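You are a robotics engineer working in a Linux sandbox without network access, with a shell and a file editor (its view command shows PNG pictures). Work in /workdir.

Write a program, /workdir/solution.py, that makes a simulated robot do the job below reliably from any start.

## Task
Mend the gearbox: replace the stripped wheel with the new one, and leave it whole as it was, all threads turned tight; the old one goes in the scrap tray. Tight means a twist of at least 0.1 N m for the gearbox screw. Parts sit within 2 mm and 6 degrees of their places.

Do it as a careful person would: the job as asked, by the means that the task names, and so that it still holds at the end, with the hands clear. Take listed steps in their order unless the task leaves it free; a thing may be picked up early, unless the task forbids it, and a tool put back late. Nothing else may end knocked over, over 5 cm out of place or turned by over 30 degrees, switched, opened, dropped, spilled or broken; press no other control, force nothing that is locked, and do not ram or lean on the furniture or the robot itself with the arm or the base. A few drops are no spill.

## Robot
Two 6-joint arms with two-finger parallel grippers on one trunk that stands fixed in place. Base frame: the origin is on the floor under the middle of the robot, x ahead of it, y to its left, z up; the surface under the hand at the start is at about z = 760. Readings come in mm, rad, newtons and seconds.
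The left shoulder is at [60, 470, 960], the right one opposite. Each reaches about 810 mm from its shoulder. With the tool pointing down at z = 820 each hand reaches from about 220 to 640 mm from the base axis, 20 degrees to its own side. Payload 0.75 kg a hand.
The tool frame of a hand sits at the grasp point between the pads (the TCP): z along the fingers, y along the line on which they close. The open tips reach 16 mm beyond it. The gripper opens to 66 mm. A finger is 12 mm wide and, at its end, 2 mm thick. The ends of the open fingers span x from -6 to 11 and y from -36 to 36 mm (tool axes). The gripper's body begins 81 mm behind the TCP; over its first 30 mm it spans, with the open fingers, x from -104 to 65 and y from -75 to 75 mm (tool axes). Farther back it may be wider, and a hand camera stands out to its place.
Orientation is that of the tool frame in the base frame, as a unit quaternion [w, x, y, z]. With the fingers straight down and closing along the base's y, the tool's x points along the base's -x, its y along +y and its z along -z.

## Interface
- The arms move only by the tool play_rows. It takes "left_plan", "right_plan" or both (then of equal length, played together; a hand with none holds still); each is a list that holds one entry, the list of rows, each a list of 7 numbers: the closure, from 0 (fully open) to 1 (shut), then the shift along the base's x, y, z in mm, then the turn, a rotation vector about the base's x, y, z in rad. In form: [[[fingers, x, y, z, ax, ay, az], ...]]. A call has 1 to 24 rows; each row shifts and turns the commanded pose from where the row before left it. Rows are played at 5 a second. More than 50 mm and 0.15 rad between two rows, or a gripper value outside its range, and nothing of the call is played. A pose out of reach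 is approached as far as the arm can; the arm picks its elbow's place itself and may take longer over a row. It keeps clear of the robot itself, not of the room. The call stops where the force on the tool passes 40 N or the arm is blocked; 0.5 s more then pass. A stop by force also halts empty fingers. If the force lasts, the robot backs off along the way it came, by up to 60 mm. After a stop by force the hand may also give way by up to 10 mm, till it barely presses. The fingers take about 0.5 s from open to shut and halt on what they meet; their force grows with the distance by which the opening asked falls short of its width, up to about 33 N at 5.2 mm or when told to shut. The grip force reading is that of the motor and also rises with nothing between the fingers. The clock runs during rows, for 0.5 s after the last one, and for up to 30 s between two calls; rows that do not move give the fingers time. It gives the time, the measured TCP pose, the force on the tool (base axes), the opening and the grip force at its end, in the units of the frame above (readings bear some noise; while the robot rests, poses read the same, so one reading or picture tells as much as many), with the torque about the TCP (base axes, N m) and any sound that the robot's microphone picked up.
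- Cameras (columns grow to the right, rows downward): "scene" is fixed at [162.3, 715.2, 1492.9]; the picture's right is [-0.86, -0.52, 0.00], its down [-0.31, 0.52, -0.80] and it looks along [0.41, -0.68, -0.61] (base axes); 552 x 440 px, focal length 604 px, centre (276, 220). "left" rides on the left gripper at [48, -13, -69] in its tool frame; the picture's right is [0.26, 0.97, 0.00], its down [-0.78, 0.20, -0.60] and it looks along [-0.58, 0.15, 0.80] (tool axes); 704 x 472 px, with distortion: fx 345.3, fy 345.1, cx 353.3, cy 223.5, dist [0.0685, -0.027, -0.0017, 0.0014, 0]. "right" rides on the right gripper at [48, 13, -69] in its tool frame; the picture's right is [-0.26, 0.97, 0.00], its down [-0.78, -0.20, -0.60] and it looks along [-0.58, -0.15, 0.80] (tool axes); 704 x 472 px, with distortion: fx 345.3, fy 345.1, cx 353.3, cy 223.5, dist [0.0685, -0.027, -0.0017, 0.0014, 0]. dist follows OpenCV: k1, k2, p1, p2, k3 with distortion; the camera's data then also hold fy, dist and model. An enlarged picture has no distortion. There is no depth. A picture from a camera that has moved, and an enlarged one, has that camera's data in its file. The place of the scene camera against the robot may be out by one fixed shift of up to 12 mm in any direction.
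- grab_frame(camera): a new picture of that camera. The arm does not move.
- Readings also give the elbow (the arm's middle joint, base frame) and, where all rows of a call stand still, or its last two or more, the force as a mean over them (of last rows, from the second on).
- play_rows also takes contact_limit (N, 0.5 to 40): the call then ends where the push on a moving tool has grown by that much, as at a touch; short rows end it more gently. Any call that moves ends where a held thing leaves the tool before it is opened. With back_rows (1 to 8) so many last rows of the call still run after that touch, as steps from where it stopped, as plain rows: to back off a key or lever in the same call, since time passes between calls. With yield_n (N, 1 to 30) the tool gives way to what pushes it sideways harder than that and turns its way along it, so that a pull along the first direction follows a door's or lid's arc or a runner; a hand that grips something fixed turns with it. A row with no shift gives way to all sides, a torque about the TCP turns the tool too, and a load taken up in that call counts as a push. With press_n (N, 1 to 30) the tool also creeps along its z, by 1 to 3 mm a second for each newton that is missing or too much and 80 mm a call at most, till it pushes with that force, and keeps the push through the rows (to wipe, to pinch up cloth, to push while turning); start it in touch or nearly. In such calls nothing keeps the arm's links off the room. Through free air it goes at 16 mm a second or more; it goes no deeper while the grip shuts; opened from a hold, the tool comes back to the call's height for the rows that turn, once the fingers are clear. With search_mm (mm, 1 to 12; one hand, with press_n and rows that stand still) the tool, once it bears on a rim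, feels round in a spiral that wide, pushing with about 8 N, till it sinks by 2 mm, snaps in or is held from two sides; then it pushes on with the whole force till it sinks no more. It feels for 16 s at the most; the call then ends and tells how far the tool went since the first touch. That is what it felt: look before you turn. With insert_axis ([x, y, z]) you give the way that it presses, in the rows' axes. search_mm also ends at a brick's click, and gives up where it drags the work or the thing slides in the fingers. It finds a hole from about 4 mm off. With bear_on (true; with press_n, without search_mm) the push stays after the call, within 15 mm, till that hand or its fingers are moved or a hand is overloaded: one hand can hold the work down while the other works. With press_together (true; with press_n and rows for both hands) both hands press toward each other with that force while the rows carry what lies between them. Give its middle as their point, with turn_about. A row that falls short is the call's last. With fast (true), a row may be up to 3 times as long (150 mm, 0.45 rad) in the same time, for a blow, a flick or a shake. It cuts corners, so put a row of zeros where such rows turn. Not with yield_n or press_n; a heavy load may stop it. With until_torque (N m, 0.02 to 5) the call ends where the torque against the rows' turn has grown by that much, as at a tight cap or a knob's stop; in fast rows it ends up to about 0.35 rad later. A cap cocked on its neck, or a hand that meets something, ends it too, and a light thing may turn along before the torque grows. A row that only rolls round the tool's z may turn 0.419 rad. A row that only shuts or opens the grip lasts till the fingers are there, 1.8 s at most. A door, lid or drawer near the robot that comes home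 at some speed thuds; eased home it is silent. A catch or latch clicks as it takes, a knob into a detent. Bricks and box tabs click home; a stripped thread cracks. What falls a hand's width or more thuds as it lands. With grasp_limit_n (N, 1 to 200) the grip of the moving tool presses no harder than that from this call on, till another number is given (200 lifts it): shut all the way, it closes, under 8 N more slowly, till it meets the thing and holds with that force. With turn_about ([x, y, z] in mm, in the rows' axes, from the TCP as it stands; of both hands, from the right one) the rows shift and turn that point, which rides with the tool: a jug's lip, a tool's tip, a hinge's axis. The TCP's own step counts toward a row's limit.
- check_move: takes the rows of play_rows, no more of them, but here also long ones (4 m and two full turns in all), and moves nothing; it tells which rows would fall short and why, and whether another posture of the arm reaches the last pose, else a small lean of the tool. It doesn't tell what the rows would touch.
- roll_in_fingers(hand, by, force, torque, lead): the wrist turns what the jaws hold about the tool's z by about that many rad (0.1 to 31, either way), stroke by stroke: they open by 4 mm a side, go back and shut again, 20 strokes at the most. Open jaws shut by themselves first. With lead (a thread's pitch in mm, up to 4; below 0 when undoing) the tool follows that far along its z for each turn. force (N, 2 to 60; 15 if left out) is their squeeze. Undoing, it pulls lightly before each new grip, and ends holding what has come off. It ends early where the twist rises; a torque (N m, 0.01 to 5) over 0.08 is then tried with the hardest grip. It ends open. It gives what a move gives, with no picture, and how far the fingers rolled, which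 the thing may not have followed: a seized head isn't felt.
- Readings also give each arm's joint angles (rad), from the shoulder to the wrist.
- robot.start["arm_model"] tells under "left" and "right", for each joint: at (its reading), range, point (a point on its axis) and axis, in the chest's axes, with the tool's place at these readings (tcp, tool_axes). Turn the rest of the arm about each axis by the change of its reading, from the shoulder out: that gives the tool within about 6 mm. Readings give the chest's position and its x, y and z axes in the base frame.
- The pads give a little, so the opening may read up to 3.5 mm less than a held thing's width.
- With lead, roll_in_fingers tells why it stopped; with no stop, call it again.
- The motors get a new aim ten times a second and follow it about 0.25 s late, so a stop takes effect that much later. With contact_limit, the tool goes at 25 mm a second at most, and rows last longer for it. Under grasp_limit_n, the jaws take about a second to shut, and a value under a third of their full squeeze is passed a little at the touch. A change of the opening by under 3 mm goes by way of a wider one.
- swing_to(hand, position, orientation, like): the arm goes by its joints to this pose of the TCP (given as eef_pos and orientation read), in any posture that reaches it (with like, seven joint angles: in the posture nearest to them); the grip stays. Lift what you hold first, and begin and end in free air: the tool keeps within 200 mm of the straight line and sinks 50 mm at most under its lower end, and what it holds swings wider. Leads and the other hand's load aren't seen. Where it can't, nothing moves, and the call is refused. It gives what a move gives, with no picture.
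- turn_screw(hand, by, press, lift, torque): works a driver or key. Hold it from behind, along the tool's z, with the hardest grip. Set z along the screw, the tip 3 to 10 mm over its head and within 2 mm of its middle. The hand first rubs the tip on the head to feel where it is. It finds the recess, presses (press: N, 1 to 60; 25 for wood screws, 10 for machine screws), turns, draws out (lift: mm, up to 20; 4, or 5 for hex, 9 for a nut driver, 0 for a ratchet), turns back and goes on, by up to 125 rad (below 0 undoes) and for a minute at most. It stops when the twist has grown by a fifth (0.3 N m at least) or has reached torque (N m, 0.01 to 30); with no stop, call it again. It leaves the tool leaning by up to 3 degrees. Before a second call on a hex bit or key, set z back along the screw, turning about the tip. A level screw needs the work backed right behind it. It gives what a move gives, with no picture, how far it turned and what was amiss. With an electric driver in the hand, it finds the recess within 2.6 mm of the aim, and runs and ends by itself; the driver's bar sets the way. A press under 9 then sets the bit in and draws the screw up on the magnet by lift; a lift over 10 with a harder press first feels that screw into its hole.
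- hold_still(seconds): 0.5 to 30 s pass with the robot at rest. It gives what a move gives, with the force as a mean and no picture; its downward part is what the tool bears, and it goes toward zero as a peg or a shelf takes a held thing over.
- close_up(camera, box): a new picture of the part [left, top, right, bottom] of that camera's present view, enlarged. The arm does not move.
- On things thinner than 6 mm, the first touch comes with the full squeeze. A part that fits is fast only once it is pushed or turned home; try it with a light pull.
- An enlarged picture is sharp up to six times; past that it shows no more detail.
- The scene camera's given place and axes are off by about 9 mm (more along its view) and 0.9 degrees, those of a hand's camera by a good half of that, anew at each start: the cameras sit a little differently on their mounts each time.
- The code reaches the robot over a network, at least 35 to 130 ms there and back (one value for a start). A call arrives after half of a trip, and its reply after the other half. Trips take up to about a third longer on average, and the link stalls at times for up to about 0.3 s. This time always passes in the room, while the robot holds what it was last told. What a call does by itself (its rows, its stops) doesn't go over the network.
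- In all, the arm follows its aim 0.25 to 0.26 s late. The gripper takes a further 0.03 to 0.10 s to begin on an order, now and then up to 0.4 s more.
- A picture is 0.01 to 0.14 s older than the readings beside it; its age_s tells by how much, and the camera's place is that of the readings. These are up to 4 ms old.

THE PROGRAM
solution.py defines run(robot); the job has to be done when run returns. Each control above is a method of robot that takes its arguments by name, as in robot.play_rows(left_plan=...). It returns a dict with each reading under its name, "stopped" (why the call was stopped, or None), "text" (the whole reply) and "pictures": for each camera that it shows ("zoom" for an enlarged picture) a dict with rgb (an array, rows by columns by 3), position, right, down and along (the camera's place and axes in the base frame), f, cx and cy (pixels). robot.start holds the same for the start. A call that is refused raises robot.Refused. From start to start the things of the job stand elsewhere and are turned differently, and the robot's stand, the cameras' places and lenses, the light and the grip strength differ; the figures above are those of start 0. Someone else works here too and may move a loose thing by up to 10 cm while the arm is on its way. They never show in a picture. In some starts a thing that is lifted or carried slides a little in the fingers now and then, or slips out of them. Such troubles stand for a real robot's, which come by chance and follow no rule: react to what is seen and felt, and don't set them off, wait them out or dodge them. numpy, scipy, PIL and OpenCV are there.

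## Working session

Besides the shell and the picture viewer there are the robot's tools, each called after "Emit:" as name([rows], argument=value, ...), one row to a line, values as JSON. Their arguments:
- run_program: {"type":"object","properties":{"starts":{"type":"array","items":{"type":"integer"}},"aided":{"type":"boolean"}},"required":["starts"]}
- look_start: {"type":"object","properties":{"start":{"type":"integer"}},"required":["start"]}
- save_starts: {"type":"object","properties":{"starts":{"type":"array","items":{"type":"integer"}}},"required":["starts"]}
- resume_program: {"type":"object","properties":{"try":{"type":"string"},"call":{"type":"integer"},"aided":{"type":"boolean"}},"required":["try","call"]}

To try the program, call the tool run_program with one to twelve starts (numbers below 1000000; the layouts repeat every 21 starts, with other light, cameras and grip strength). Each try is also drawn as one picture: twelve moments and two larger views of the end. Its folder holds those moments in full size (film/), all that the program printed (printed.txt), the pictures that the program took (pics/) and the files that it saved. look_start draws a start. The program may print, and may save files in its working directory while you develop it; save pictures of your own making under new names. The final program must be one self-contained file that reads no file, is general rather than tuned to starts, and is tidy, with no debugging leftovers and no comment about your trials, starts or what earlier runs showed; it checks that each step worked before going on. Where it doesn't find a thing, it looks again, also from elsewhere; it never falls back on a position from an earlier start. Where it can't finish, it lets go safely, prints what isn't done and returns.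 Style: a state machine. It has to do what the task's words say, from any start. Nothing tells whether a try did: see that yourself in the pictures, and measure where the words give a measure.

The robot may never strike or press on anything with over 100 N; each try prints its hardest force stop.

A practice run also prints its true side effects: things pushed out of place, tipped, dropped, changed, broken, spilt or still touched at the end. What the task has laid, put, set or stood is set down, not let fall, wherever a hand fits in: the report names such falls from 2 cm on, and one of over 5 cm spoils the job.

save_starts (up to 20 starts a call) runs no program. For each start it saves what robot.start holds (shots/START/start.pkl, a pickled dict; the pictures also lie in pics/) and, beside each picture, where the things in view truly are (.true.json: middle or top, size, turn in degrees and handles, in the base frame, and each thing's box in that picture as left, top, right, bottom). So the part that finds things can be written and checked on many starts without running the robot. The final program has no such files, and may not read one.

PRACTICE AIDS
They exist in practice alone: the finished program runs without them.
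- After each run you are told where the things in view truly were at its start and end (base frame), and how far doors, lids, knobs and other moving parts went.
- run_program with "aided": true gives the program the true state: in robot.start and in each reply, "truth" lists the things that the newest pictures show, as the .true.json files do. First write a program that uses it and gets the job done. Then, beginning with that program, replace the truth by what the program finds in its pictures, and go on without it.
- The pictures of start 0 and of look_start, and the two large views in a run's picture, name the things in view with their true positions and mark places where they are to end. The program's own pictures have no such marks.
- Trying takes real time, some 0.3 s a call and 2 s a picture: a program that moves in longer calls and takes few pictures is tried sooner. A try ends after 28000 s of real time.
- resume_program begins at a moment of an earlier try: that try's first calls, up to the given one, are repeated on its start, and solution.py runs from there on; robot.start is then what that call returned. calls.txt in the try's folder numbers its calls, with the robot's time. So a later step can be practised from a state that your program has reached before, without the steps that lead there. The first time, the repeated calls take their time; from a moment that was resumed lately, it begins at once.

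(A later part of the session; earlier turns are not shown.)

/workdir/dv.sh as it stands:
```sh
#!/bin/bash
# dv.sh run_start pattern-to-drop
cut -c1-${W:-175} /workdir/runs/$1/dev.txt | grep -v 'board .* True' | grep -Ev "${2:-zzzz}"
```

Emit:
run_program(starts=[27,23,44,48,37,36,22,30,31,33,34,38], aided=true)

```text
start 27: the program ran to its end; ended at 1243 s after 746 calls; force stops 0; side effects: none; picture: runs/042_start27/film.png
truly, at the start (base frame, mm): wheel middle [448.0, 145.0, 786.0], turned -11.0 degrees; gearbox cover middle [455.0, -60.0, 824.0], turned -125.0 degrees; gearbox screw middle [487.0, -15.0, 812.0], turned -90.0 degrees; gearbox screw middle [424.0, -105.0, 812.0], turned -90.0 degrees; scrap top [550.0, -330.0, 776.0], turned -90.0 degrees; yellow stubby screwdriver middle [425.0, -311.0, 820.0], turned 96.0 degrees; spare wiper motor middle [473.0, -119.0, 802.0], turned -90.0 degrees; gearbox kit board middle [495.0, -80.0, 784.0], turned -90.0 degrees; scrap tray middle [550.0, -330.0, 785.0], turned -90.0 degrees
truly, at the end (base frame, mm): gearbox cover middle [455.0, -56.0, 824.0], turned -125.0 degrees; gearbox screw middle [487.0, -12.0, 812.0], turned 104.0 degrees; gearbox screw middle [423.0, -102.0, 812.0], turned -57.0 degrees; stripped wheel middle [552.0, -330.0, 790.0], turned -46.0 degrees; scrap top [550.0, -329.0, 776.0], turned -90.0 degrees; yellow stubby screwdriver middle [425.0, -311.0, 820.0], turned 96.0 degrees; scrap tray middle [550.0, -329.0, 785.0], turned -90.0 degrees; spare wiper motor middle [473.0, -116.0, 802.0], turned -90.0 degrees; red motor switch middle [688.0, -311.0, 878.0], turned to 12.0 degrees (shut -12.0, open 12.0); black switch box middle [688.0,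 -310.0, 865.0], turned -90.0 degrees; gearbox kit board middle [495.0, -79.0, 784.0], turned -90.0 degrees; red supply lead middle [700.0, -450.0, 861.0]
truly, parts that move: red motor switch turns from -12 (shut) to 12 (open) degrees: 12 at the start, 12 to 12 on the way, 12 at the end; yellow pointer turns from 0 (shut) to 140 (open) degrees: 97 at the start, 97 to 97 on the way, 97 at the end
0@0 1@33 2@201 3@234 4@255 5@287 6@320 7@349 8@378 [408] turn the screws tight: the fingers get no hold of a screw's head
8@409 [507] turn the screws tight: the fingers get no hold of a screw's head
8@508 9@743 [746] The gearbox is mended.
[746] END t 1243 cpu 85

start 23: the program ran to its end; ended at 882 s after 518 calls; force stops 0; side effects: none; picture: runs/042_start23/film.png
truly, at the start (base frame, mm): wheel middle [447.0, 164.0, 786.0], turned 82.0 degrees; gearbox cover middle [455.0, -60.0, 824.0], turned -125.0 degrees; gearbox screw middle [487.0, -15.0, 812.0], turned -90.0 degrees; gearbox screw middle [424.0, -105.0, 812.0], turned -90.0 degrees; scrap top [550.0, -330.0, 776.0], turned -90.0 degrees; yellow stubby screwdriver middle [425.0, -311.0, 820.0], turned 96.0 degrees; spare wiper motor middle [473.0, -119.0, 802.0], turned -90.0 degrees; gearbox kit board middle [495.0, -80.0, 784.0], turned -90.0 degrees; scrap tray middle [550.0, -330.0, 785.0], turned -90.0 degrees; red motor switch middle [688.0, -310.0, 878.0], turned to 12.0 degrees (shut -12.0, open 12.0); black switch box middle [688.0, -310.0, 865.0], turned -90.0 degrees; red battery lead middle [743.0, -150.0, 880.0]; red supply lead middle [700.0, -450.0, 861.0]
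truly, at the end (base frame, mm): wheel middle [456.0, -57.0, 800.0], turned 67.0 degrees; brass thrust ring middle [392.0, 30.0, 774.0], turned -90.0 degrees; gearbox cover middle [493.0, 76.0, 789.0], turned -125.0 degrees; gearbox screw middle [524.0, 121.0, 779.0], turned 18.0 degrees; gearbox screw middle [462.0, 31.0, 779.0], turned 12.0 degrees; stripped wheel middle [553.0, -330.0, 790.0], turned -48.0 degrees; scrap top [550.0, -330.0, 776.0], turned -90.0 degrees; gearbox kit board middle [495.0, -80.0, 784.0], turned -90.0 degrees; spare wiper motor middle [473.0, -117.0, 802.0], turned -90.0 degrees; yellow stubby screwdriver middle [425.0, -311.0, 820.0], turned 96.0 degrees; scrap tray middle [550.0, -330.0, 785.0], turned -90.0 degrees; red battery lead middle [743.0, -150.0, 880.0]; gearbox leaflet middle [766.0, 210.0, 893.0], turned -98.0 degrees; red motor switch middle [688.0, -310.0, 878.0], turned to 12.0 degrees (shut -12.0, open 12.0); black switch box middle [688.0, -310.0, 865.0], turned -90.0 degrees; red supply lead middle [700.0, -450.0, 861.0]
truly, parts that move: red motor switch turns from -12 (shut) to 12 (open) degrees: 12 at the start, 12 to 12 on the way, 12 at the end; yellow pointer turns from 0 (shut) to 140 (open) degrees: 97 at the start, 97 to 97 on the way, 97 at the end
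0@0 1@32 [52] undo the screws: the right hand does not get down to its place
1@53 2@210 3@242 4@266 5@299 6@332 [356] fit the thrust ring: the left hand does not get down to its place
6@367 [392] fit the thrust ring: the left hand does not get down to its place
6@402 [420] fit the thrust ring: the left hand does not get down to its place
6@421 [439] fit the thrust ring: the left hand does not get down to its place
6@440 [465] fit the thrust ring: the left hand does not get down to its place
6@476 [508] fit the thrust ring: the left hand does not get down to its place
6@518 [518] END t 882 cpu 72

start 44: the program ran to its end; ended at 1129 s after 681 calls; force stops 0; side effects: none; picture: runs/042_start44/film.png
truly, at the start (base frame, mm): wheel middle [447.0, 164.0, 786.0], turned 82.0 degrees; gearbox cover middle [455.0, -60.0, 824.0], turned -125.0 degrees; gearbox screw middle [424.0, -105.0, 812.0], turned -90.0 degrees; scrap top [550.0, -330.0, 776.0], turned -90.0 degrees; yellow stubby screwdriver middle [425.0, -311.0, 820.0], turned 96.0 degrees; spare wiper motor middle [473.0, -119.0, 802.0], turned -90.0 degrees; gearbox kit board middle [495.0, -80.0, 784.0], turned -90.0 degrees; scrap tray middle [550.0, -330.0, 785.0], turned -90.0 degrees; red motor switch middle [688.0, -310.0, 878.0], turned to 12.0 degrees (shut -12.0, open 12.0); black switch box middle [688.0, -310.0, 865.0], turned -90.0 degrees
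truly, at the end (base frame, mm): gearbox cover middle [456.0, -56.0, 824.0], turned -126.0 degrees; gearbox screw middle [487.0, -12.0, 812.0], turned 2.0 degrees; gearbox screw middle [424.0, -102.0, 811.0], turned -162.0 degrees; stripped wheel middle [548.0, -331.0, 790.0], turned -47.0 degrees; scrap top [550.0, -329.0, 776.0], turned -90.0 degrees; yellow stubby screwdriver middle [425.0, -311.0, 820.0], turned 96.0 degrees; scrap tray middle [550.0, -329.0, 785.0], turned -90.0 degrees; spare wiper motor middle [473.0, -116.0, 802.0], turned -90.0 degrees; red motor switch middle [688.0, -310.0, 878.0], turned to 12.0 degrees (shut -12.0, open 12.0); black switch box middle [688.0, -310.0, 865.0], turned -90.0 degrees; gearbox kit board middle [495.0, -79.0, 784.0], turned -90.0 degrees; red supply lead middle [700.0, -450.0, 861.0]
truly, parts that move: red motor switch turns from -12 (shut) to 12 (open) degrees: 12 at the start, 12 to 12 on the way, 12 at the end; yellow pointer turns from 0 (shut) to 140 (open) degrees: 97 at the start, 97 to 97 on the way, 97 at the end
0@0 1@32 2@183 3@215 4@238 5@268 6@301 7@333 8@362 9@678 [681] The gearbox is mended.
[681] END t 1129 cpu 80

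start 48: the program ran to its end; ended at 1492 s after 946 calls; force stops 0; side effects: none; picture: runs/042_start48/film.png
truly, at the start (base frame, mm): wheel middle [448.0, 145.0, 786.0], turned -11.0 degrees; gearbox cover middle [455.0, -60.0, 824.0], turned -125.0 degrees; gearbox screw middle [487.0, -15.0, 812.0], turned -90.0 degrees; gearbox screw middle [424.0, -105.0, 812.0], turned -90.0 degrees; scrap top [550.0, -330.0, 776.0], turned -90.0 degrees; yellow stubby screwdriver middle [425.0, -311.0, 820.0], turned 96.0 degrees; spare wiper motor middle [473.0, -119.0, 802.0], turned -90.0 degrees; gearbox kit board middle [495.0, -80.0, 784.0], turned -90.0 degrees; scrap tray middle [550.0, -330.0, 785.0], turned -90.0 degrees; red motor switch middle [688.0, -311.0, 878.0], turned to 12.0 degrees (shut -12.0, open 12.0); black switch box middle [688.0, -310.0, 865.0], turned -90.0 degrees; red battery lead middle [743.0, -150.0, 880.0]
truly, at the end (base frame, mm): gearbox cover middle [455.0, -56.0, 824.0], turned -126.0 degrees; gearbox screw middle [487.0, -12.0, 812.0], turned 52.0 degrees; gearbox screw middle [423.0, -102.0, 812.0], turned -76.0 degrees; stripped wheel middle [550.0, -330.0, 790.0], turned -45.0 degrees; scrap top [550.0, -329.0, 776.0], turned -90.0 degrees; yellow stubby screwdriver middle [425.0, -311.0, 820.0], turned 96.0 degrees; scrap tray middle [550.0, -329.0, 785.0], turned -90.0 degrees; spare wiper motor middle [473.0, -116.0, 802.0], turned -90.0 degrees; red motor switch middle [688.0, -311.0, 878.0], turned to 12.0 degrees (shut -12.0, open 12.0); black switch box middle [688.0, -310.0, 865.0], turned -90.0 degrees; gearbox kit board middle [496.0, -79.0, 784.0], turned -90.0 degrees; red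 supply lead middle [700.0, -450.0, 861.0]
truly, parts that move: red motor switch turns from -12 (shut) to 12 (open) degrees: 12 at the start, 12 to 12 on the way, 12 at the end; yellow pointer turns from 0 (shut) to 140 (open) degrees: 97 at the start, 97 to 97 on the way, 97 at the end
0@0 1@33 [99] undo the screws: the fingers get no hold of a screw's head
1@100 2@201 3@231 4@254 5@286 6@321 [368] fit the thrust ring: the left hand does not get down to its place
6@378 [407] fit the thrust ring: the left hand does not get down to its place
6@417 7@442 8@473 [554] turn the screws tight: the fingers get no hold of a screw's head
8@555 [638] turn the screws tight: the fingers get no hold of a screw's head
8@639 [704] turn the screws tight: the fingers get no hold of a screw's head
8@705 9@943 [946] The gearbox is mended.
[946] END t 1492 cpu 88

start 37: the program ran to its end; ended at 3168 s after 1080 calls; force stops 0; side effects: none; picture: runs/042_start37/film.png
truly, at the start (base frame, mm): wheel middle [451.0, 425.0, 786.0], turned -140.0 degrees; gearbox cover middle [405.0, 140.0, 824.0], turned -125.0 degrees; gearbox screw middle [437.0, 185.0, 812.0], turned -90.0 degrees; gearbox screw middle [374.0, 95.0, 812.0], turned -90.0 degrees; scrap top [500.0, -130.0, 776.0], turned -90.0 degrees; yellow stubby screwdriver middle [375.0, -111.0, 820.0], turned 96.0 degrees; spare wiper motor middle [423.0, 81.0, 802.0], turned -90.0 degrees; scrap tray middle [500.0, -130.0, 785.0], turned -90.0 degrees; gearbox kit board middle [445.0, 120.0, 784.0], turned -90.0 degrees; red motor switch middle [638.0, -111.0, 878.0], turned to 12.0 degrees (shut -12.0, open 12.0); black switch box middle [638.0, -110.0, 865.0], turned -90.0 degrees; red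 battery lead middle [693.0, 50.0, 880.0]; red supply lead middle [650.0, -250.0, 861.0]; red crocodile clip middle [759.0, 22.0, 963.0], turned -85.0 degrees; black battery lead middle [751.0, -127.0, 895.0]
truly, at the end (base frame, mm): wheel middle [404.0, 138.0, 800.0], turned -177.0 degrees; brass thrust ring middle [404.0, 138.0, 817.0], turned -106.0 degrees; gearbox cover middle [392.0, 202.0, 812.0], turned -127.0 degrees; gearbox screw middle [423.0, 234.0, 778.0], turned -126.0 degrees; gearbox screw middle [347.0, 198.0, 779.0], turned 99.0 degrees; stripped wheel middle [499.0, -135.0, 790.0], turned -61.0 degrees; scrap top [500.0, -130.0, 776.0], turned -90.0 degrees; yellow stubby screwdriver middle [375.0, -112.0, 820.0], turned 96.0 degrees; gearbox kit board middle [445.0, 120.0, 784.0], turned -90.0 degrees; spare wiper motor middle [423.0, 79.0, 802.0], turned -89.0 degrees; scrap tray middle [500.0, -130.0, 785.0], turned -90.0 degrees; red supply lead middle [650.0, -250.0, 861.0]; black test lead middle [669.0, -344.0, 871.0]; red motor switch middle [638.0, -111.0, 878.0], turned to 12.0 degrees (shut -12.0, open 12.0); black switch box middle [638.0, -110.0, 865.0], turned -90.0 degrees; white sensor cable middle [711.0, -397.0, 872.0]
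truly, parts that move: red motor switch turns from -12 (shut) to 12 (open) degrees: 12 at the start, 12 to 12 on the way, 12 at the end; yellow pointer turns from 0 (shut) to 140 (open) degrees: 97 at the start, 97 to 97 on the way, 97 at the end
0@0 1@33 2@236 3@264 4@285 5@316 6@347 7@381 [395] fit the cover: the cover has left the fingers
7@396 [505] fit the cover: the cover is nowhere to be seen
7@506 [623] fit the cover: the cover is nowhere to be seen
7@624 [736] fit the cover: the cover is nowhere to be seen
7@737 [850] fit the cover: the cover is nowhere to be seen
7@851 [964] fit the cover: the cover is nowhere to be seen
7@965 [1077] fit the cover: the cover is nowhere to be seen
[1078] Not done: fit the cover; turn the screws tight; take the hands away
[1080] END t 3168 cpu 1808

start 36: the program ran to its end; ended at 1212 s after 782 calls; force stops 0; side effects: none; picture: runs/042_start36/film.png
truly, at the start (base frame, mm): wheel middle [496.0, 402.0, 783.0], turned 144.0 degrees; gearbox cover middle [405.0, 90.0, 824.0], turned -125.0 degrees; gearbox screw middle [374.0, 45.0, 812.0], turned -90.0 degrees; scrap top [500.0, -180.0, 776.0], turned -90.0 degrees; yellow stubby screwdriver middle [375.0, -161.0, 820.0], turned 96.0 degrees; spare wiper motor middle [423.0, 31.0, 802.0], turned -90.0 degrees; gearbox kit board middle [445.0, 70.0, 784.0], turned -90.0 degrees; scrap tray middle [500.0, -180.0, 785.0], turned -90.0 degrees; red motor switch middle [638.0, -160.0, 878.0], turned to 12.0 degrees (shut -12.0, open 12.0); black switch box middle [638.0, -160.0, 865.0], turned -90.0 degrees; red battery lead middle [693.0, 0.0, 880.0]
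truly, at the end (base frame, mm): gearbox cover middle [405.0, 88.0, 824.0], turned -125.0 degrees; gearbox screw middle [437.0, 134.0, 812.0], turned -77.0 degrees; gearbox screw middle [374.0, 43.0, 812.0], turned -145.0 degrees; stripped wheel middle [499.0, -183.0, 790.0], turned -59.0 degrees; scrap top [500.0, -180.0, 776.0], turned -90.0 degrees; yellow stubby screwdriver middle [375.0, -162.0, 820.0], turned 96.0 degrees; scrap tray middle [500.0, -180.0, 785.0], turned -90.0 degrees; red supply lead middle [650.0, -300.0, 861.0]; black test lead middle [669.0, -393.0, 871.0]; red motor switch middle [638.0, -160.0, 878.0], turned to 12.0 degrees (shut -12.0, open 12.0); black switch box middle [638.0, -160.0, 865.0], turned -90.0 degrees; gearbox kit board middle [445.0, 70.0, 784.0], turned -90.0 degrees; spare wiper motor middle [424.0, 29.0, 802.0], turned -90.0 degrees; gearbox leaflet middle [708.0, 358.0, 893.0], turned -88.0 degrees; black crocodile clip middle [717.0, -345.0, 886.0], turned -90.0 degrees
truly, parts that move: red motor switch turns from -12 (shut) to 12 (open) degrees: 12 at the start, 12 to 12 on the way, 12 at the end
0@0 1@33 2@265 3@294 4@316 5@346 6@381 7@405 8@430 9@779 [782] The gearbox is mended.
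[782] END t 1212 cpu 76

start 22: the program ran to its end; ended at 1373 s after 843 calls; force stops 0; side effects: none; picture: runs/042_start22/film.png
truly, at the start (base frame, mm): wheel middle [407.0, 101.0, 786.0], turned 125.0 degrees; gearbox cover middle [405.0, -60.0, 824.0], turned -125.0 degrees; gearbox screw middle [437.0, -15.0, 812.0], turned -90.0 degrees; gearbox screw middle [374.0, -105.0, 812.0], turned -90.0 degrees; scrap top [500.0, -330.0, 776.0], turned -90.0 degrees; yellow stubby screwdriver middle [375.0, -311.0, 820.0], turned 96.0 degrees; spare wiper motor middle [423.0, -119.0, 802.0], turned -90.0 degrees; gearbox kit board middle [445.0, -80.0, 784.0], turned -90.0 degrees; scrap tray middle [500.0, -330.0, 785.0], turned -90.0 degrees; red motor switch middle [638.0, -311.0, 878.0], turned to 12.0 degrees (shut -12.0, open 12.0); black switch box middle [638.0, -310.0, 865.0], turned -90.0 degrees; red battery lead middle [693.0, -150.0, 880.0]; red supply lead middle [650.0, -450.0, 861.0]
truly, at the end (base frame, mm): gearbox cover middle [404.0, -58.0, 824.0], turned -125.0 degrees; gearbox screw middle [436.0, -13.0, 812.0], turned 160.0 degrees; gearbox screw middle [373.0, -103.0, 812.0], turned -126.0 degrees; stripped wheel middle [495.0, -333.0, 790.0], turned -51.0 degrees; scrap top [500.0, -330.0, 776.0], turned -90.0 degrees; yellow stubby screwdriver middle [375.0, -311.0, 820.0], turned 96.0 degrees; scrap tray middle [500.0, -330.0, 785.0], turned -90.0 degrees; spare wiper motor middle [422.0, -117.0, 802.0], turned -90.0 degrees; red motor switch middle [638.0, -311.0, 878.0], turned to 12.0 degrees (shut -12.0, open 12.0); black switch box middle [638.0, -310.0, 865.0], turned -90.0 degrees;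 gearbox kit board middle [445.0, -80.0, 784.0], turned -90.0 degrees; red supply lead middle [650.0, -450.0, 861.0]
truly, parts that move: red motor switch turns from -12 (shut) to 12 (open) degrees: 12 at the start, 12 to 12 on the way, 12 at the end; yellow pointer turns from 0 (shut) to 140 (open) degrees: 97 at the start, 97 to 97 on the way, 97 at the end
0@0 1@32 2@184 3@214 4@237 5@268 6@323 [346] fit the thrust ring: the left hand does not get down to its place
6@356 [399] fit the thrust ring: the thrust ring does not go down to its place
6@409 [434] fit the thrust ring: the left hand does not get down to its place
6@444 [468] fit the thrust ring: the left hand does not get down to its place
6@478 7@503 8@535 9@840 [843] The gearbox is mended.
[843] END t 1373 cpu 93

start 30: the program ran to its end; ended at 1210 s after 768 calls; force stops 0; side effects: none; picture: runs/042_start30/film.png
truly, at the start (base frame, mm): wheel middle [492.0, 333.0, 786.0], turned 55.0 degrees; gearbox cover middle [405.0, 40.0, 824.0], turned -125.0 degrees; gearbox screw middle [374.0, -5.0, 812.0], turned -90.0 degrees; scrap top [500.0, -230.0, 776.0], turned -90.0 degrees; yellow stubby screwdriver middle [375.0, -211.0, 820.0], turned 96.0 degrees; spare wiper motor middle [423.0, -19.0, 802.0], turned -90.0 degrees; gearbox kit board middle [445.0, 20.0, 784.0], turned -90.0 degrees; scrap tray middle [500.0, -230.0, 785.0], turned -90.0 degrees; red motor switch middle [638.0, -210.0, 878.0], turned to 12.0 degrees (shut -12.0, open 12.0); black switch box middle [638.0, -210.0, 865.0], turned -90.0 degrees; red battery lead middle [693.0, -50.0, 880.0]; red crocodile clip middle [759.0, -78.0, 963.0], turned -85.0 degrees; red supply lead middle [650.0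, -350.0, 861.0]; black battery lead middle [751.0, -227.0, 895.0]
truly, at the end (base frame, mm): gearbox cover middle [406.0, 41.0, 824.0], turned -126.0 degrees; gearbox screw middle [438.0, 86.0, 812.0], turned 146.0 degrees; gearbox screw middle [374.0, -4.0, 811.0], turned -83.0 degrees; stripped wheel middle [502.0, -231.0, 790.0], turned -58.0 degrees; scrap top [500.0, -230.0, 776.0], turned -90.0 degrees; yellow stubby screwdriver middle [375.0, -211.0, 820.0], turned 96.0 degrees; scrap tray middle [500.0, -230.0, 785.0], turned -90.0 degrees; red supply lead middle [650.0, -350.0, 861.0]; red motor switch middle [638.0, -210.0, 878.0], turned to 12.0 degrees (shut -12.0, open 12.0); black switch box middle [638.0, -210.0, 865.0], turned -90.0 degrees; black test lead middle [669.0, -443.0, 871.0]; spare wiper motor middle [424.0, -18.0, 802.0], turned -91.0 degrees; gearbox leaflet middle [702.0, 321.0, 893.0], turned -91.0 degrees; yellow pointer middle [737.0, -340.0, 901.0], turned to 97.0 degrees (shut 0.0, open 140.0)
truly, parts that move: red motor switch turns from -12 (shut) to 12 (open) degrees: 12 at the start, 12 to 12 on the way, 12 at the end; yellow pointer turns from 0 (shut) to 140 (open) degrees: 97 at the start, 97 to 97 on the way, 97 at the end
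0@0 1@33 2@229 3@258 4@280 5@310 6@345 [389] fit the thrust ring: the left hand does not get down to its place
6@399 7@426 8@456 9@765 [768] The gearbox is mended.
[768] END t 1210 cpu 72

start 31: the program ran to its end; ended at 1249 s after 789 calls; force stops 0; side effects: none; picture: runs/042_start31/film.png
truly, at the start (base frame, mm): wheel middle [580.0, 304.0, 786.0], turned 177.0 degrees; gearbox cover middle [455.0, 90.0, 824.0], turned -125.0 degrees; gearbox screw middle [424.0, 45.0, 812.0], turned -90.0 degrees; scrap top [550.0, -180.0, 776.0], turned -90.0 degrees; yellow stubby screwdriver middle [425.0, -161.0, 820.0], turned 96.0 degrees; spare wiper motor middle [473.0, 31.0, 802.0], turned -90.0 degrees; gearbox kit board middle [495.0, 70.0, 784.0], turned -90.0 degrees; scrap tray middle [550.0, -180.0, 785.0], turned -90.0 degrees
truly, at the end (base frame, mm): gearbox cover middle [455.0, 89.0, 824.0], turned -126.0 degrees; gearbox screw middle [488.0, 134.0, 812.0], turned 46.0 degrees; gearbox screw middle [424.0, 44.0, 812.0], turned 46.0 degrees; stripped wheel middle [549.0, -184.0, 790.0], turned -58.0 degrees; scrap top [550.0, -181.0, 776.0], turned -90.0 degrees; yellow stubby screwdriver middle [425.0, -162.0, 820.0], turned 96.0 degrees; scrap tray middle [550.0, -181.0, 785.0], turned -90.0 degrees; red supply lead middle [700.0, -300.0, 861.0]; gearbox kit board middle [496.0, 69.0, 784.0], turned -90.0 degrees; spare wiper motor middle [473.0, 30.0, 802.0], turned -90.0 degrees; black test lead middle [719.0, -394.0, 871.0]
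truly, parts that move: red motor switch turns from -12 (shut) to 12 (open) degrees: 12 at the start, 12 to 12 on the way, 12 at the end; yellow pointer turns from 0 (shut) to 140 (open) degrees: 97 at the start, 97 to 97 on the way, 97 at the end
0@0 1@33 2@227 3@257 4@278 5@310 6@340 7@371 [383] fit the cover: the left arm was stopped: stopped in row 7 (left hand): the held thing left the tool; the commanded pose is now the measured one
7@384 [396] fit the cover: the cover has left the fingers
7@397 8@425 9@786 [789] The gearbox is mended.
[789] END t 1249 cpu 83

start 33: the program ran to its end; ended at 1201 s after 761 calls; force stops 0; side effects: none; picture: runs/042_start33/film.png
truly, at the start (base frame, mm): wheel middle [322.0, 283.0, 786.0], turned 146.0 degrees; gearbox cover middle [355.0, 90.0, 824.0], turned -125.0 degrees; gearbox screw middle [387.0, 135.0, 812.0], turned -90.0 degrees; gearbox screw middle [324.0, 45.0, 812.0], turned -90.0 degrees; scrap top [450.0, -180.0, 776.0], turned -90.0 degrees; yellow stubby screwdriver middle [325.0, -161.0, 820.0], turned 96.0 degrees; spare wiper motor middle [373.0, 31.0, 802.0], turned -90.0 degrees; gearbox kit board middle [395.0, 70.0, 784.0], turned -90.0 degrees; scrap tray middle [450.0, -180.0, 785.0], turned -90.0 degrees; red motor switch middle [588.0, -160.0, 878.0], turned to 12.0 degrees (shut -12.0, open 12.0); black switch box middle [588.0, -160.0, 865.0], turned -90.0 degrees; red battery lead middle [643.0, 0.0, 880.0]; red crocodile clip middle [709.0, -28.0, 963.0], turned -85.0 degrees; red supply lead middle [600.0, -300.0, 861.0]
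truly, at the end (base frame, mm): gearbox cover middle [356.0, 88.0, 824.0], turned -126.0 degrees; gearbox screw middle [388.0, 133.0, 812.0], turned 95.0 degrees; gearbox screw middle [324.0, 44.0, 812.0], turned -92.0 degrees; stripped wheel middle [451.0, -183.0, 790.0], turned -60.0 degrees; scrap top [451.0, -181.0, 776.0], turned -90.0 degrees; yellow stubby screwdriver middle [325.0, -162.0, 820.0], turned 96.0 degrees; scrap tray middle [451.0, -181.0, 785.0], turned -90.0 degrees; red supply lead middle [600.0, -300.0, 861.0]; black test lead middle [619.0, -393.0, 871.0]; red motor switch middle [588.0, -160.0, 878.0], turned to 12.0 degrees (shut -12.0, open 12.0); black switch box middle [588.0, -160.0, 865.0], turned -90.0 degrees; black crocodile clip middle [667.0, -345.0, 886.0], turned -90.0 degrees; gearbox kit board middle [396.0, 69.0, 784.0], turned -90.0 degrees; white sensor cable middle [661.0, -447.0, 872.0]; yellow pointer middle [687.0, -290.0, 901.0], turned to 97.0 degrees (shut 0.0, open 140.0); black crocodile clip middle [696.0, -321.0, 893.0], turned -90.0 degrees
truly, parts that move: red motor switch turns from -12 (shut) to 12 (open) degrees: 12 at the start, 12 to 12 on the way, 12 at the end; yellow pointer turns from 0 (shut) to 140 (open) degrees: 97 at the start, 97 to 97 on the way, 97 at the end
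0@0 1@32 2@244 3@273 4@294 5@324 6@356 7@385 8@412 9@758 [761] The gearbox is mended.
[761] END t 1201 cpu 76

start 34: the program ran to its end; ended at 1262 s after 749 calls; force stops 0; side effects: none; picture: runs/042_start34/film.png
truly, at the start (base frame, mm): wheel middle [365.0, 226.0, 786.0], turned 18.0 degrees; gearbox cover middle [405.0, 40.0, 824.0], turned -125.0 degrees; gearbox screw middle [437.0, 85.0, 812.0], turned -90.0 degrees; gearbox screw middle [374.0, -5.0, 812.0], turned -90.0 degrees; scrap top [500.0, -230.0, 776.0], turned -90.0 degrees; yellow stubby screwdriver middle [375.0, -211.0, 820.0], turned 96.0 degrees; spare wiper motor middle [423.0, -19.0, 802.0], turned -90.0 degrees; scrap tray middle [500.0, -230.0, 785.0], turned -90.0 degrees; gearbox kit board middle [445.0, 20.0, 784.0], turned -90.0 degrees; red motor switch middle [638.0, -211.0, 878.0], turned to 12.0 degrees (shut -12.0, open 12.0); black switch box middle [638.0, -210.0, 865.0], turned -90.0 degrees; red battery lead middle [693.0, -50.0, 880.0]; red supply lead middle [650.0, -350.0, 861.0]; red crocodile clip middle [759.0, -78.0, 963.0], turned -85.0 degrees; black battery lead middle [751.0, -227.0, 895.0]
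truly, at the end (base frame, mm): gearbox cover middle [406.0, 40.0, 824.0], turned -126.0 degrees; gearbox screw middle [438.0, 85.0, 812.0], turned -121.0 degrees; gearbox screw middle [374.0, -5.0, 812.0], turned -56.0 degrees; stripped wheel middle [500.0, -232.0, 790.0], turned -56.0 degrees; scrap top [500.0, -230.0, 776.0], turned -90.0 degrees; yellow stubby screwdriver middle [375.0, -212.0, 820.0], turned 96.0 degrees; scrap tray middle [500.0, -230.0, 785.0], turned -90.0 degrees; red supply lead middle [650.0, -350.0, 861.0]; red motor switch middle [638.0, -211.0, 878.0], turned to 12.0 degrees (shut -12.0, open 12.0); black switch box middle [638.0, -210.0, 865.0], turned -90.0 degrees; black test lead middle [669.0, -444.0, 871.0]; spare wiper motor middle [424.0, -19.0, 802.0], turned -91.0 degrees; gearbox leaflet middle [690.0, 334.0, 893.0], turned -90.0 degrees; black crocodile clip middle [717.0, -395.0, 886.0], turned -90.0 degrees
truly, parts that move: red motor switch turns from -12 (shut) to 12 (open) degrees: 12 at the start, 12 to 12 on the way, 12 at the end; yellow pointer turns from 0 (shut) to 140 (open) degrees: 97 at the start, 97 to 97 on the way, 97 at the end
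0@0 1@33 2@206 [225] take off the cover: the cover has left the fingers
2@226 3@270 4@291 5@321 [335] fit the new wheel: the left arm was stopped: stopped in row 7 (left hand): the held thing left the tool; the commanded pose is now the measured one
5@336 6@368 7@393 8@419 9@746 [749] The gearbox is mended.
[749] END t 1262 cpu 114

start 38: the program ran to its end; ended at 1154 s after 764 calls; force stops 0; side effects: none; picture: runs/042_start38/film.png
truly, at the start (base frame, mm): wheel middle [371.0, 264.0, 786.0], turned 135.0 degrees; gearbox cover middle [355.0, 90.0, 824.0], turned -125.0 degrees; gearbox screw middle [387.0, 135.0, 812.0], turned -90.0 degrees; gearbox screw middle [324.0, 45.0, 812.0], turned -90.0 degrees; scrap top [450.0, -180.0, 776.0], turned -90.0 degrees; yellow stubby screwdriver middle [325.0, -161.0, 820.0], turned 96.0 degrees; spare wiper motor middle [373.0, 31.0, 802.0], turned -90.0 degrees; scrap tray middle [450.0, -180.0, 785.0], turned -90.0 degrees; red motor switch middle [588.0, -160.0, 878.0], turned to 12.0 degrees (shut -12.0, open 12.0); black switch box middle [588.0, -160.0, 865.0], turned -90.0 degrees; gearbox kit board middle [395.0, 70.0, 784.0], turned -90.0 degrees; red battery lead middle [643.0, 0.0, 880.0]; red supply lead middle [600.0, -300.0, 861.0]; red crocodile clip middle [709.0, -28.0, 963.0], turned -85.0 degrees; black battery lead middle [701.0, -177.0, 895.0]; loose-ended white wire middle [704.0, -224.0, 880.0]
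truly, at the end (base frame, mm): gearbox cover middle [355.0, 88.0, 824.0], turned -125.0 degrees; gearbox screw middle [387.0, 133.0, 812.0], turned -171.0 degrees; gearbox screw middle [324.0, 43.0, 812.0], turned 74.0 degrees; stripped wheel middle [449.0, -183.0, 790.0], turned -62.0 degrees; scrap top [451.0, -181.0, 776.0], turned -90.0 degrees; yellow stubby screwdriver middle [325.0, -162.0, 820.0], turned 96.0 degrees; scrap tray middle [451.0, -181.0, 785.0], turned -90.0 degrees; red supply lead middle [600.0, -300.0, 861.0]; black test lead middle [619.0, -393.0, 871.0]; red motor switch middle [588.0, -160.0, 878.0], turned to 12.0 degrees (shut -12.0, open 12.0); black switch box middle [588.0, -160.0, 865.0], turned -90.0 degrees; black crocodile clip middle [667.0, -345.0, 886.0], turned -90.0 degrees; gearbox kit board middle [396.0, 69.0, 784.0], turned -90.0 degrees; white sensor cable middle [661.0, -447.0, 872.0]; yellow pointer middle [687.0, -290.0, 901.0], turned to 97.0 degrees (shut 0.0, open 140.0); spare wiper motor middle [373.0, 29.0, 802.0], turned -90.0 degrees
truly, parts that move: red motor switch turns from -12 (shut) to 12 (open) degrees: 12 at the start, 12 to 12 on the way, 12 at the end; yellow pointer turns from 0 (shut) to 140 (open) degrees: 97 at the start, 97 to 97 on the way, 97 at the end
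0@0 1@33 2@233 3@261 [277] take off the thrust ring: something is in the way of the thrust ring
3@287 4@291 5@322 6@365 [377] fit the thrust ring: the left arm was stopped: stopped in row 7 (left hand): the held thing left the tool; the commanded pose is now the measured one
6@378 7@404 8@431 9@761 [764] The gearbox is mended.
[764] END t 1154 cpu 73
```

```bash
cd /workdir; for s in 23 22 30 48; do echo -- $s; W=150 ./dv.sh 042_start$s 'housing|seated|spot' | sed -n '/RING_ON/,/COVER_ON/p' | grep -E 'down x|pick thr|ring:' | head -9; done
```

```text
-- 23
[339 585]   pick thrust ring (-64.0,88.0,-0.2 y55.0 t1.1) lean 21.4
[343 593]    down x2 miss (-0.5,-0.0,-0.6) shift (-2.3,-0.7,-0.7) F [-1.6, 3.6, 7.9] bend 1.53
[356 617]    down x8 miss (-0.4,0.6,-2.3) shift () F [0.3, -0.4, 2.8] bend 0.68
[356 617] fit the thrust ring: the left hand does not get down to its place
[362 625]    down x2 miss (-1.9,-0.1,0.4) shift (-2.7,-1.3,0.4) F [1.3, -1.3, 2.5] bend 1.52
[375 641]   pick thrust ring (-64.6,86.9,-0.2 y55.2 t0.9) lean 21.6
[379 649]    down x2 miss (-0.6,-0.2,-0.5) shift (-2.3,-0.4,-0.7) F [0.0, 2.8, 5.4] bend 1.53
[392 673]    down x8 miss (0.7,0.5,-0.8) shift () F [-2.5, 3.8, 2.0] bend 0.70
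[392 673] fit the thrust ring: the left hand does not get down to its place
-- 22
[330 556]   pick thrust ring (-63.6,87.7,-0.2 y55.4 t0.5) lean 17.0
[333 562]    down x1 miss (0.0,-0.5,-0.7) shift (0.0,-0.1,-0.2) F [-1.6, 3.7, 6.5] bend 1.58
[346 585]    down x8 miss (-0.3,0.8,-0.6) shift () F [-0.5, 2.2, 1.9] bend 0.75
[346 585] fit the thrust ring: the left hand does not get down to its place
[351 591]    down x1 miss (-1.1,-1.2,1.7) shift (-0.3,-0.4,0.5) F [3.1, -1.3, 3.2] bend 1.54
[364 607]   pick thrust ring (-64.1,87.7,-0.2 y55.8 t0.8) lean 16.8
[367 612]    down x1 miss (-1.6,-0.2,-0.7) shift (-0.5,-0.1,-0.2) F [1.0, -0.2, 4.0] bend 1.57
[376 627]    down x4 miss (-0.0,0.5,1.4) shift (1.3,-2.7,5.8) F [-5.7, 11.3, 0.5] bend 0.73
[382 636]    down x3 miss (-0.5,1.1,1.0) shift (0.9,-2.3,4.2) F [-8.7, 13.2, -0.2] bend 0.73
-- 30
[352 570]   pick thrust ring (55.5,99.5,-0.2 y66.0 t0.4) lean 9.6
[355 575]    down x1 miss (0.6,0.8,-0.8) shift (0.2,0.2,-0.2) F [0.1, -0.1, 8.0] bend 1.48
[362 584]    down x2 miss (0.5,-0.8,-0.5) shift (0.4,0.5,0.4) F [1.3, -1.3, 2.3] bend 1.25
[372 602]    down x7 miss (0.4,0.1,1.0) shift (1.9,-0.8,1.3) F [-1.8, 1.8, 1.8] bend 1.25
[378 610]    down x3 miss (-0.9,0.2,-0.7) shift (2.7,-1.4,2.6) F [-0.8, 1.6, 2.3] bend 1.24
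[389 630]    down x8 miss (-1.1,-0.7,-0.9) shift () F [1.5, -0.6, 2.6] bend 1.26
[389 630] fit the thrust ring: the left hand does not get down to its place
[394 635]    down x1 miss (-1.6,1.3,1.1) shift (-0.5,0.4,0.3) F [-0.3, 1.4, 2.8] bend 1.46
[407 649]   pick thrust ring (54.8,100.8,-0.1 y66.2 t0.3) lean 9.7
-- 48
[328 549]   pick thrust ring (-62.7,87.9,-0.3 y55.1 t0.9) lean 21.6
[331 555]    down x1 miss (-1.2,-0.3,-0.6) shift (-0.3,-0.1,-0.2) F [0.1, -0.7, 2.9] bend 1.50
[340 569]    down x4 miss (0.2,-0.2,1.3) shift (-0.3,-2.6,4.2) F [3.0, -3.7, 1.6] bend 0.63
[348 582]    down x5 miss (0.3,-0.9,0.1) shift (0.3,-2.3,3.2) F [-2.2, 2.8, 1.8] bend 0.62
[357 597]    down x6 miss (-0.3,0.2,-0.2) shift (-0.2,-2.8,4.6) F [-2.6, 5.2, 2.2] bend 0.52
[368 618]    down x8 miss (1.5,-3.9,1.4) shift () F [1.5, -0.9, 2.8] bend 0.33
[368 618] fit the thrust ring: the left hand does not get down to its place
[373 624]    down x1 miss (-0.4,-2.0,1.7) shift (-0.1,-0.6,0.5) F [-2.3, 1.8, 2.3] bend 1.21
[386 639]   pick thrust ring (-65.2,88.7,-0.3 y55.8 t1.1) lean 21.4
```

```bash
cd /workdir; for s in 37:381:400 31:371:400 34:206:236 34:321:342 38:261:290; do IFS=: read a b c <<<$s; echo -- $a; W=165 ./dv.sh 042_start$a 'housing|seated|STOP|=====|down x[12] ' | awk -v b=$b -v c=$c '{n=substr($1,2)+0} n>b+3 && n<=c' | grep -v 'new wheel 200' | head -11; done
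```

```text
-- 37
[388 610]   spot cover 25 (-35.8,130.1,0.1 y-136.4 t0.7) n106 s0.88 dev0.6 dark T(-35,130,0 y-137 t0) 1.3s
[388 610]   pick cover (-35.8,130.1,0.1 y43.6 t0.7) lean 10.4
[393 619]   picked gap 26.4 F [0.5, 0.3, -5.8]
[395 622] fit the cover: the cover has left the fingers
-- 31
[378 597]   spot cover 25 (-36.5,131.1,0.0 y55.3 t0.6) n108 s0.77 dev0.5 dark T(-36,131,0 y-125 t0) 2.2s
[378 597]   pick cover (-36.5,131.1,0.0 y55.3 t0.6) lean 9.4
[383 607] fit the cover: the left arm was stopped: stopped in row 7 (left hand): the held thing left the tool; the commanded pose is now the measured one
[391 617]   spot cover 25 (-34.2,132.3,0.0 y59.0 t0.4) n132 s0.82 dev1.5 dark T(-34,132,0 y-121 t0) 1.3s
[391 617]   pick cover (-34.2,132.3,0.0 y59.0 t0.4) lean 9.7
[396 626] fit the cover: the cover has left the fingers
-- 34
[213 406]   spot new wheel 25 (-39.4,185.9,-0.4 y-1.2 t0.5) n111 s0.93 dev1.0 light T(-40,186,0 y18 t0) 0.2s
[217 411]   spot cover 25 (0.4,0.9,34.1 y54.6 t0.6) n106 s0.81 dev0.6 dark T(1,0,34 y-125 t0) 1.8s
[217 411]   pick cover (0.4,0.9,34.1 y54.6 t0.6) lean 9.9
[223 423]   picked gap 27.6 F [-0.4, 0.1, -5.0]
[225 426] take off the cover: the cover has left the fingers
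[229 431]   spot new wheel 25 (-39.1,185.7,-0.1 y-2.5 t0.5) n113 s0.94 dev0.6 light T(-40,186,0 y18 t0) 0.2s
[233 435]   spot cover 25 None   T(0,1,34 y-131 t4) 1.8s
[233 435]   spot cover 130 None   T(0,1,34 y-131 t4) 1.7s
[233 435]   spot cover 130 None   T(0,1,34 y-131 t4) 1.8s
-- 34
[330 593]   spot new wheel 25 (-38.4,185.8,0.1 y-3.2 t0.7) n113 s0.94 dev0.7 light T(-40,186,0 y18 t0) 0.2s
[330 593]   pick new wheel (-38.4,185.8,0.1 y66.8 t0.7) lean 10.4
[335 602] fit the new wheel: the left arm was stopped: stopped in row 7 (left hand): the held thing left the tool; the commanded pose is now the measured one
-- 38
[265 433]   pick thrust ring (-1.5,-2.2,42.0 y55.7 t0.0) lean 10.0
[270 440]   picked gap 28.7 F [0.5, -0.6, -5.4]
[273 442]   hold thrust ring True gap 28.7 (-65.2,87.3,81.2 y55.7 t0.2) n55 s0.81 dev0.3 step (0.2,0.0,-0.7,-0.0,0.2,0.0) T(-66,88,81 y-90 t0)
[277 448]   lowered 5.3 (-65.7,86.5,2.7 y55.7 t0.3) F [-5.0, 7.2, 18.6] gap 28.7
[277 448] take off the thrust ring: something is in the way of the thrust ring
[281 452]   hold thrust ring True gap 28.7 (55.2,104.2,78.9 y55.7 t0.3) n54 s0.79 dev0.1 step (-0.1,0.0,0.1,-0.0,-0.0,0.0) T(55,104,79 y-90 t0)
[284 456]   lowered 3.2 (55.3,99.2,2.7 y55.6 t0.3) F [-4.7, 3.8, 13.7] gap 28.7
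[284 456]   release thrust ring (55.3,99.2,2.7 y55.6 t0.3)
```

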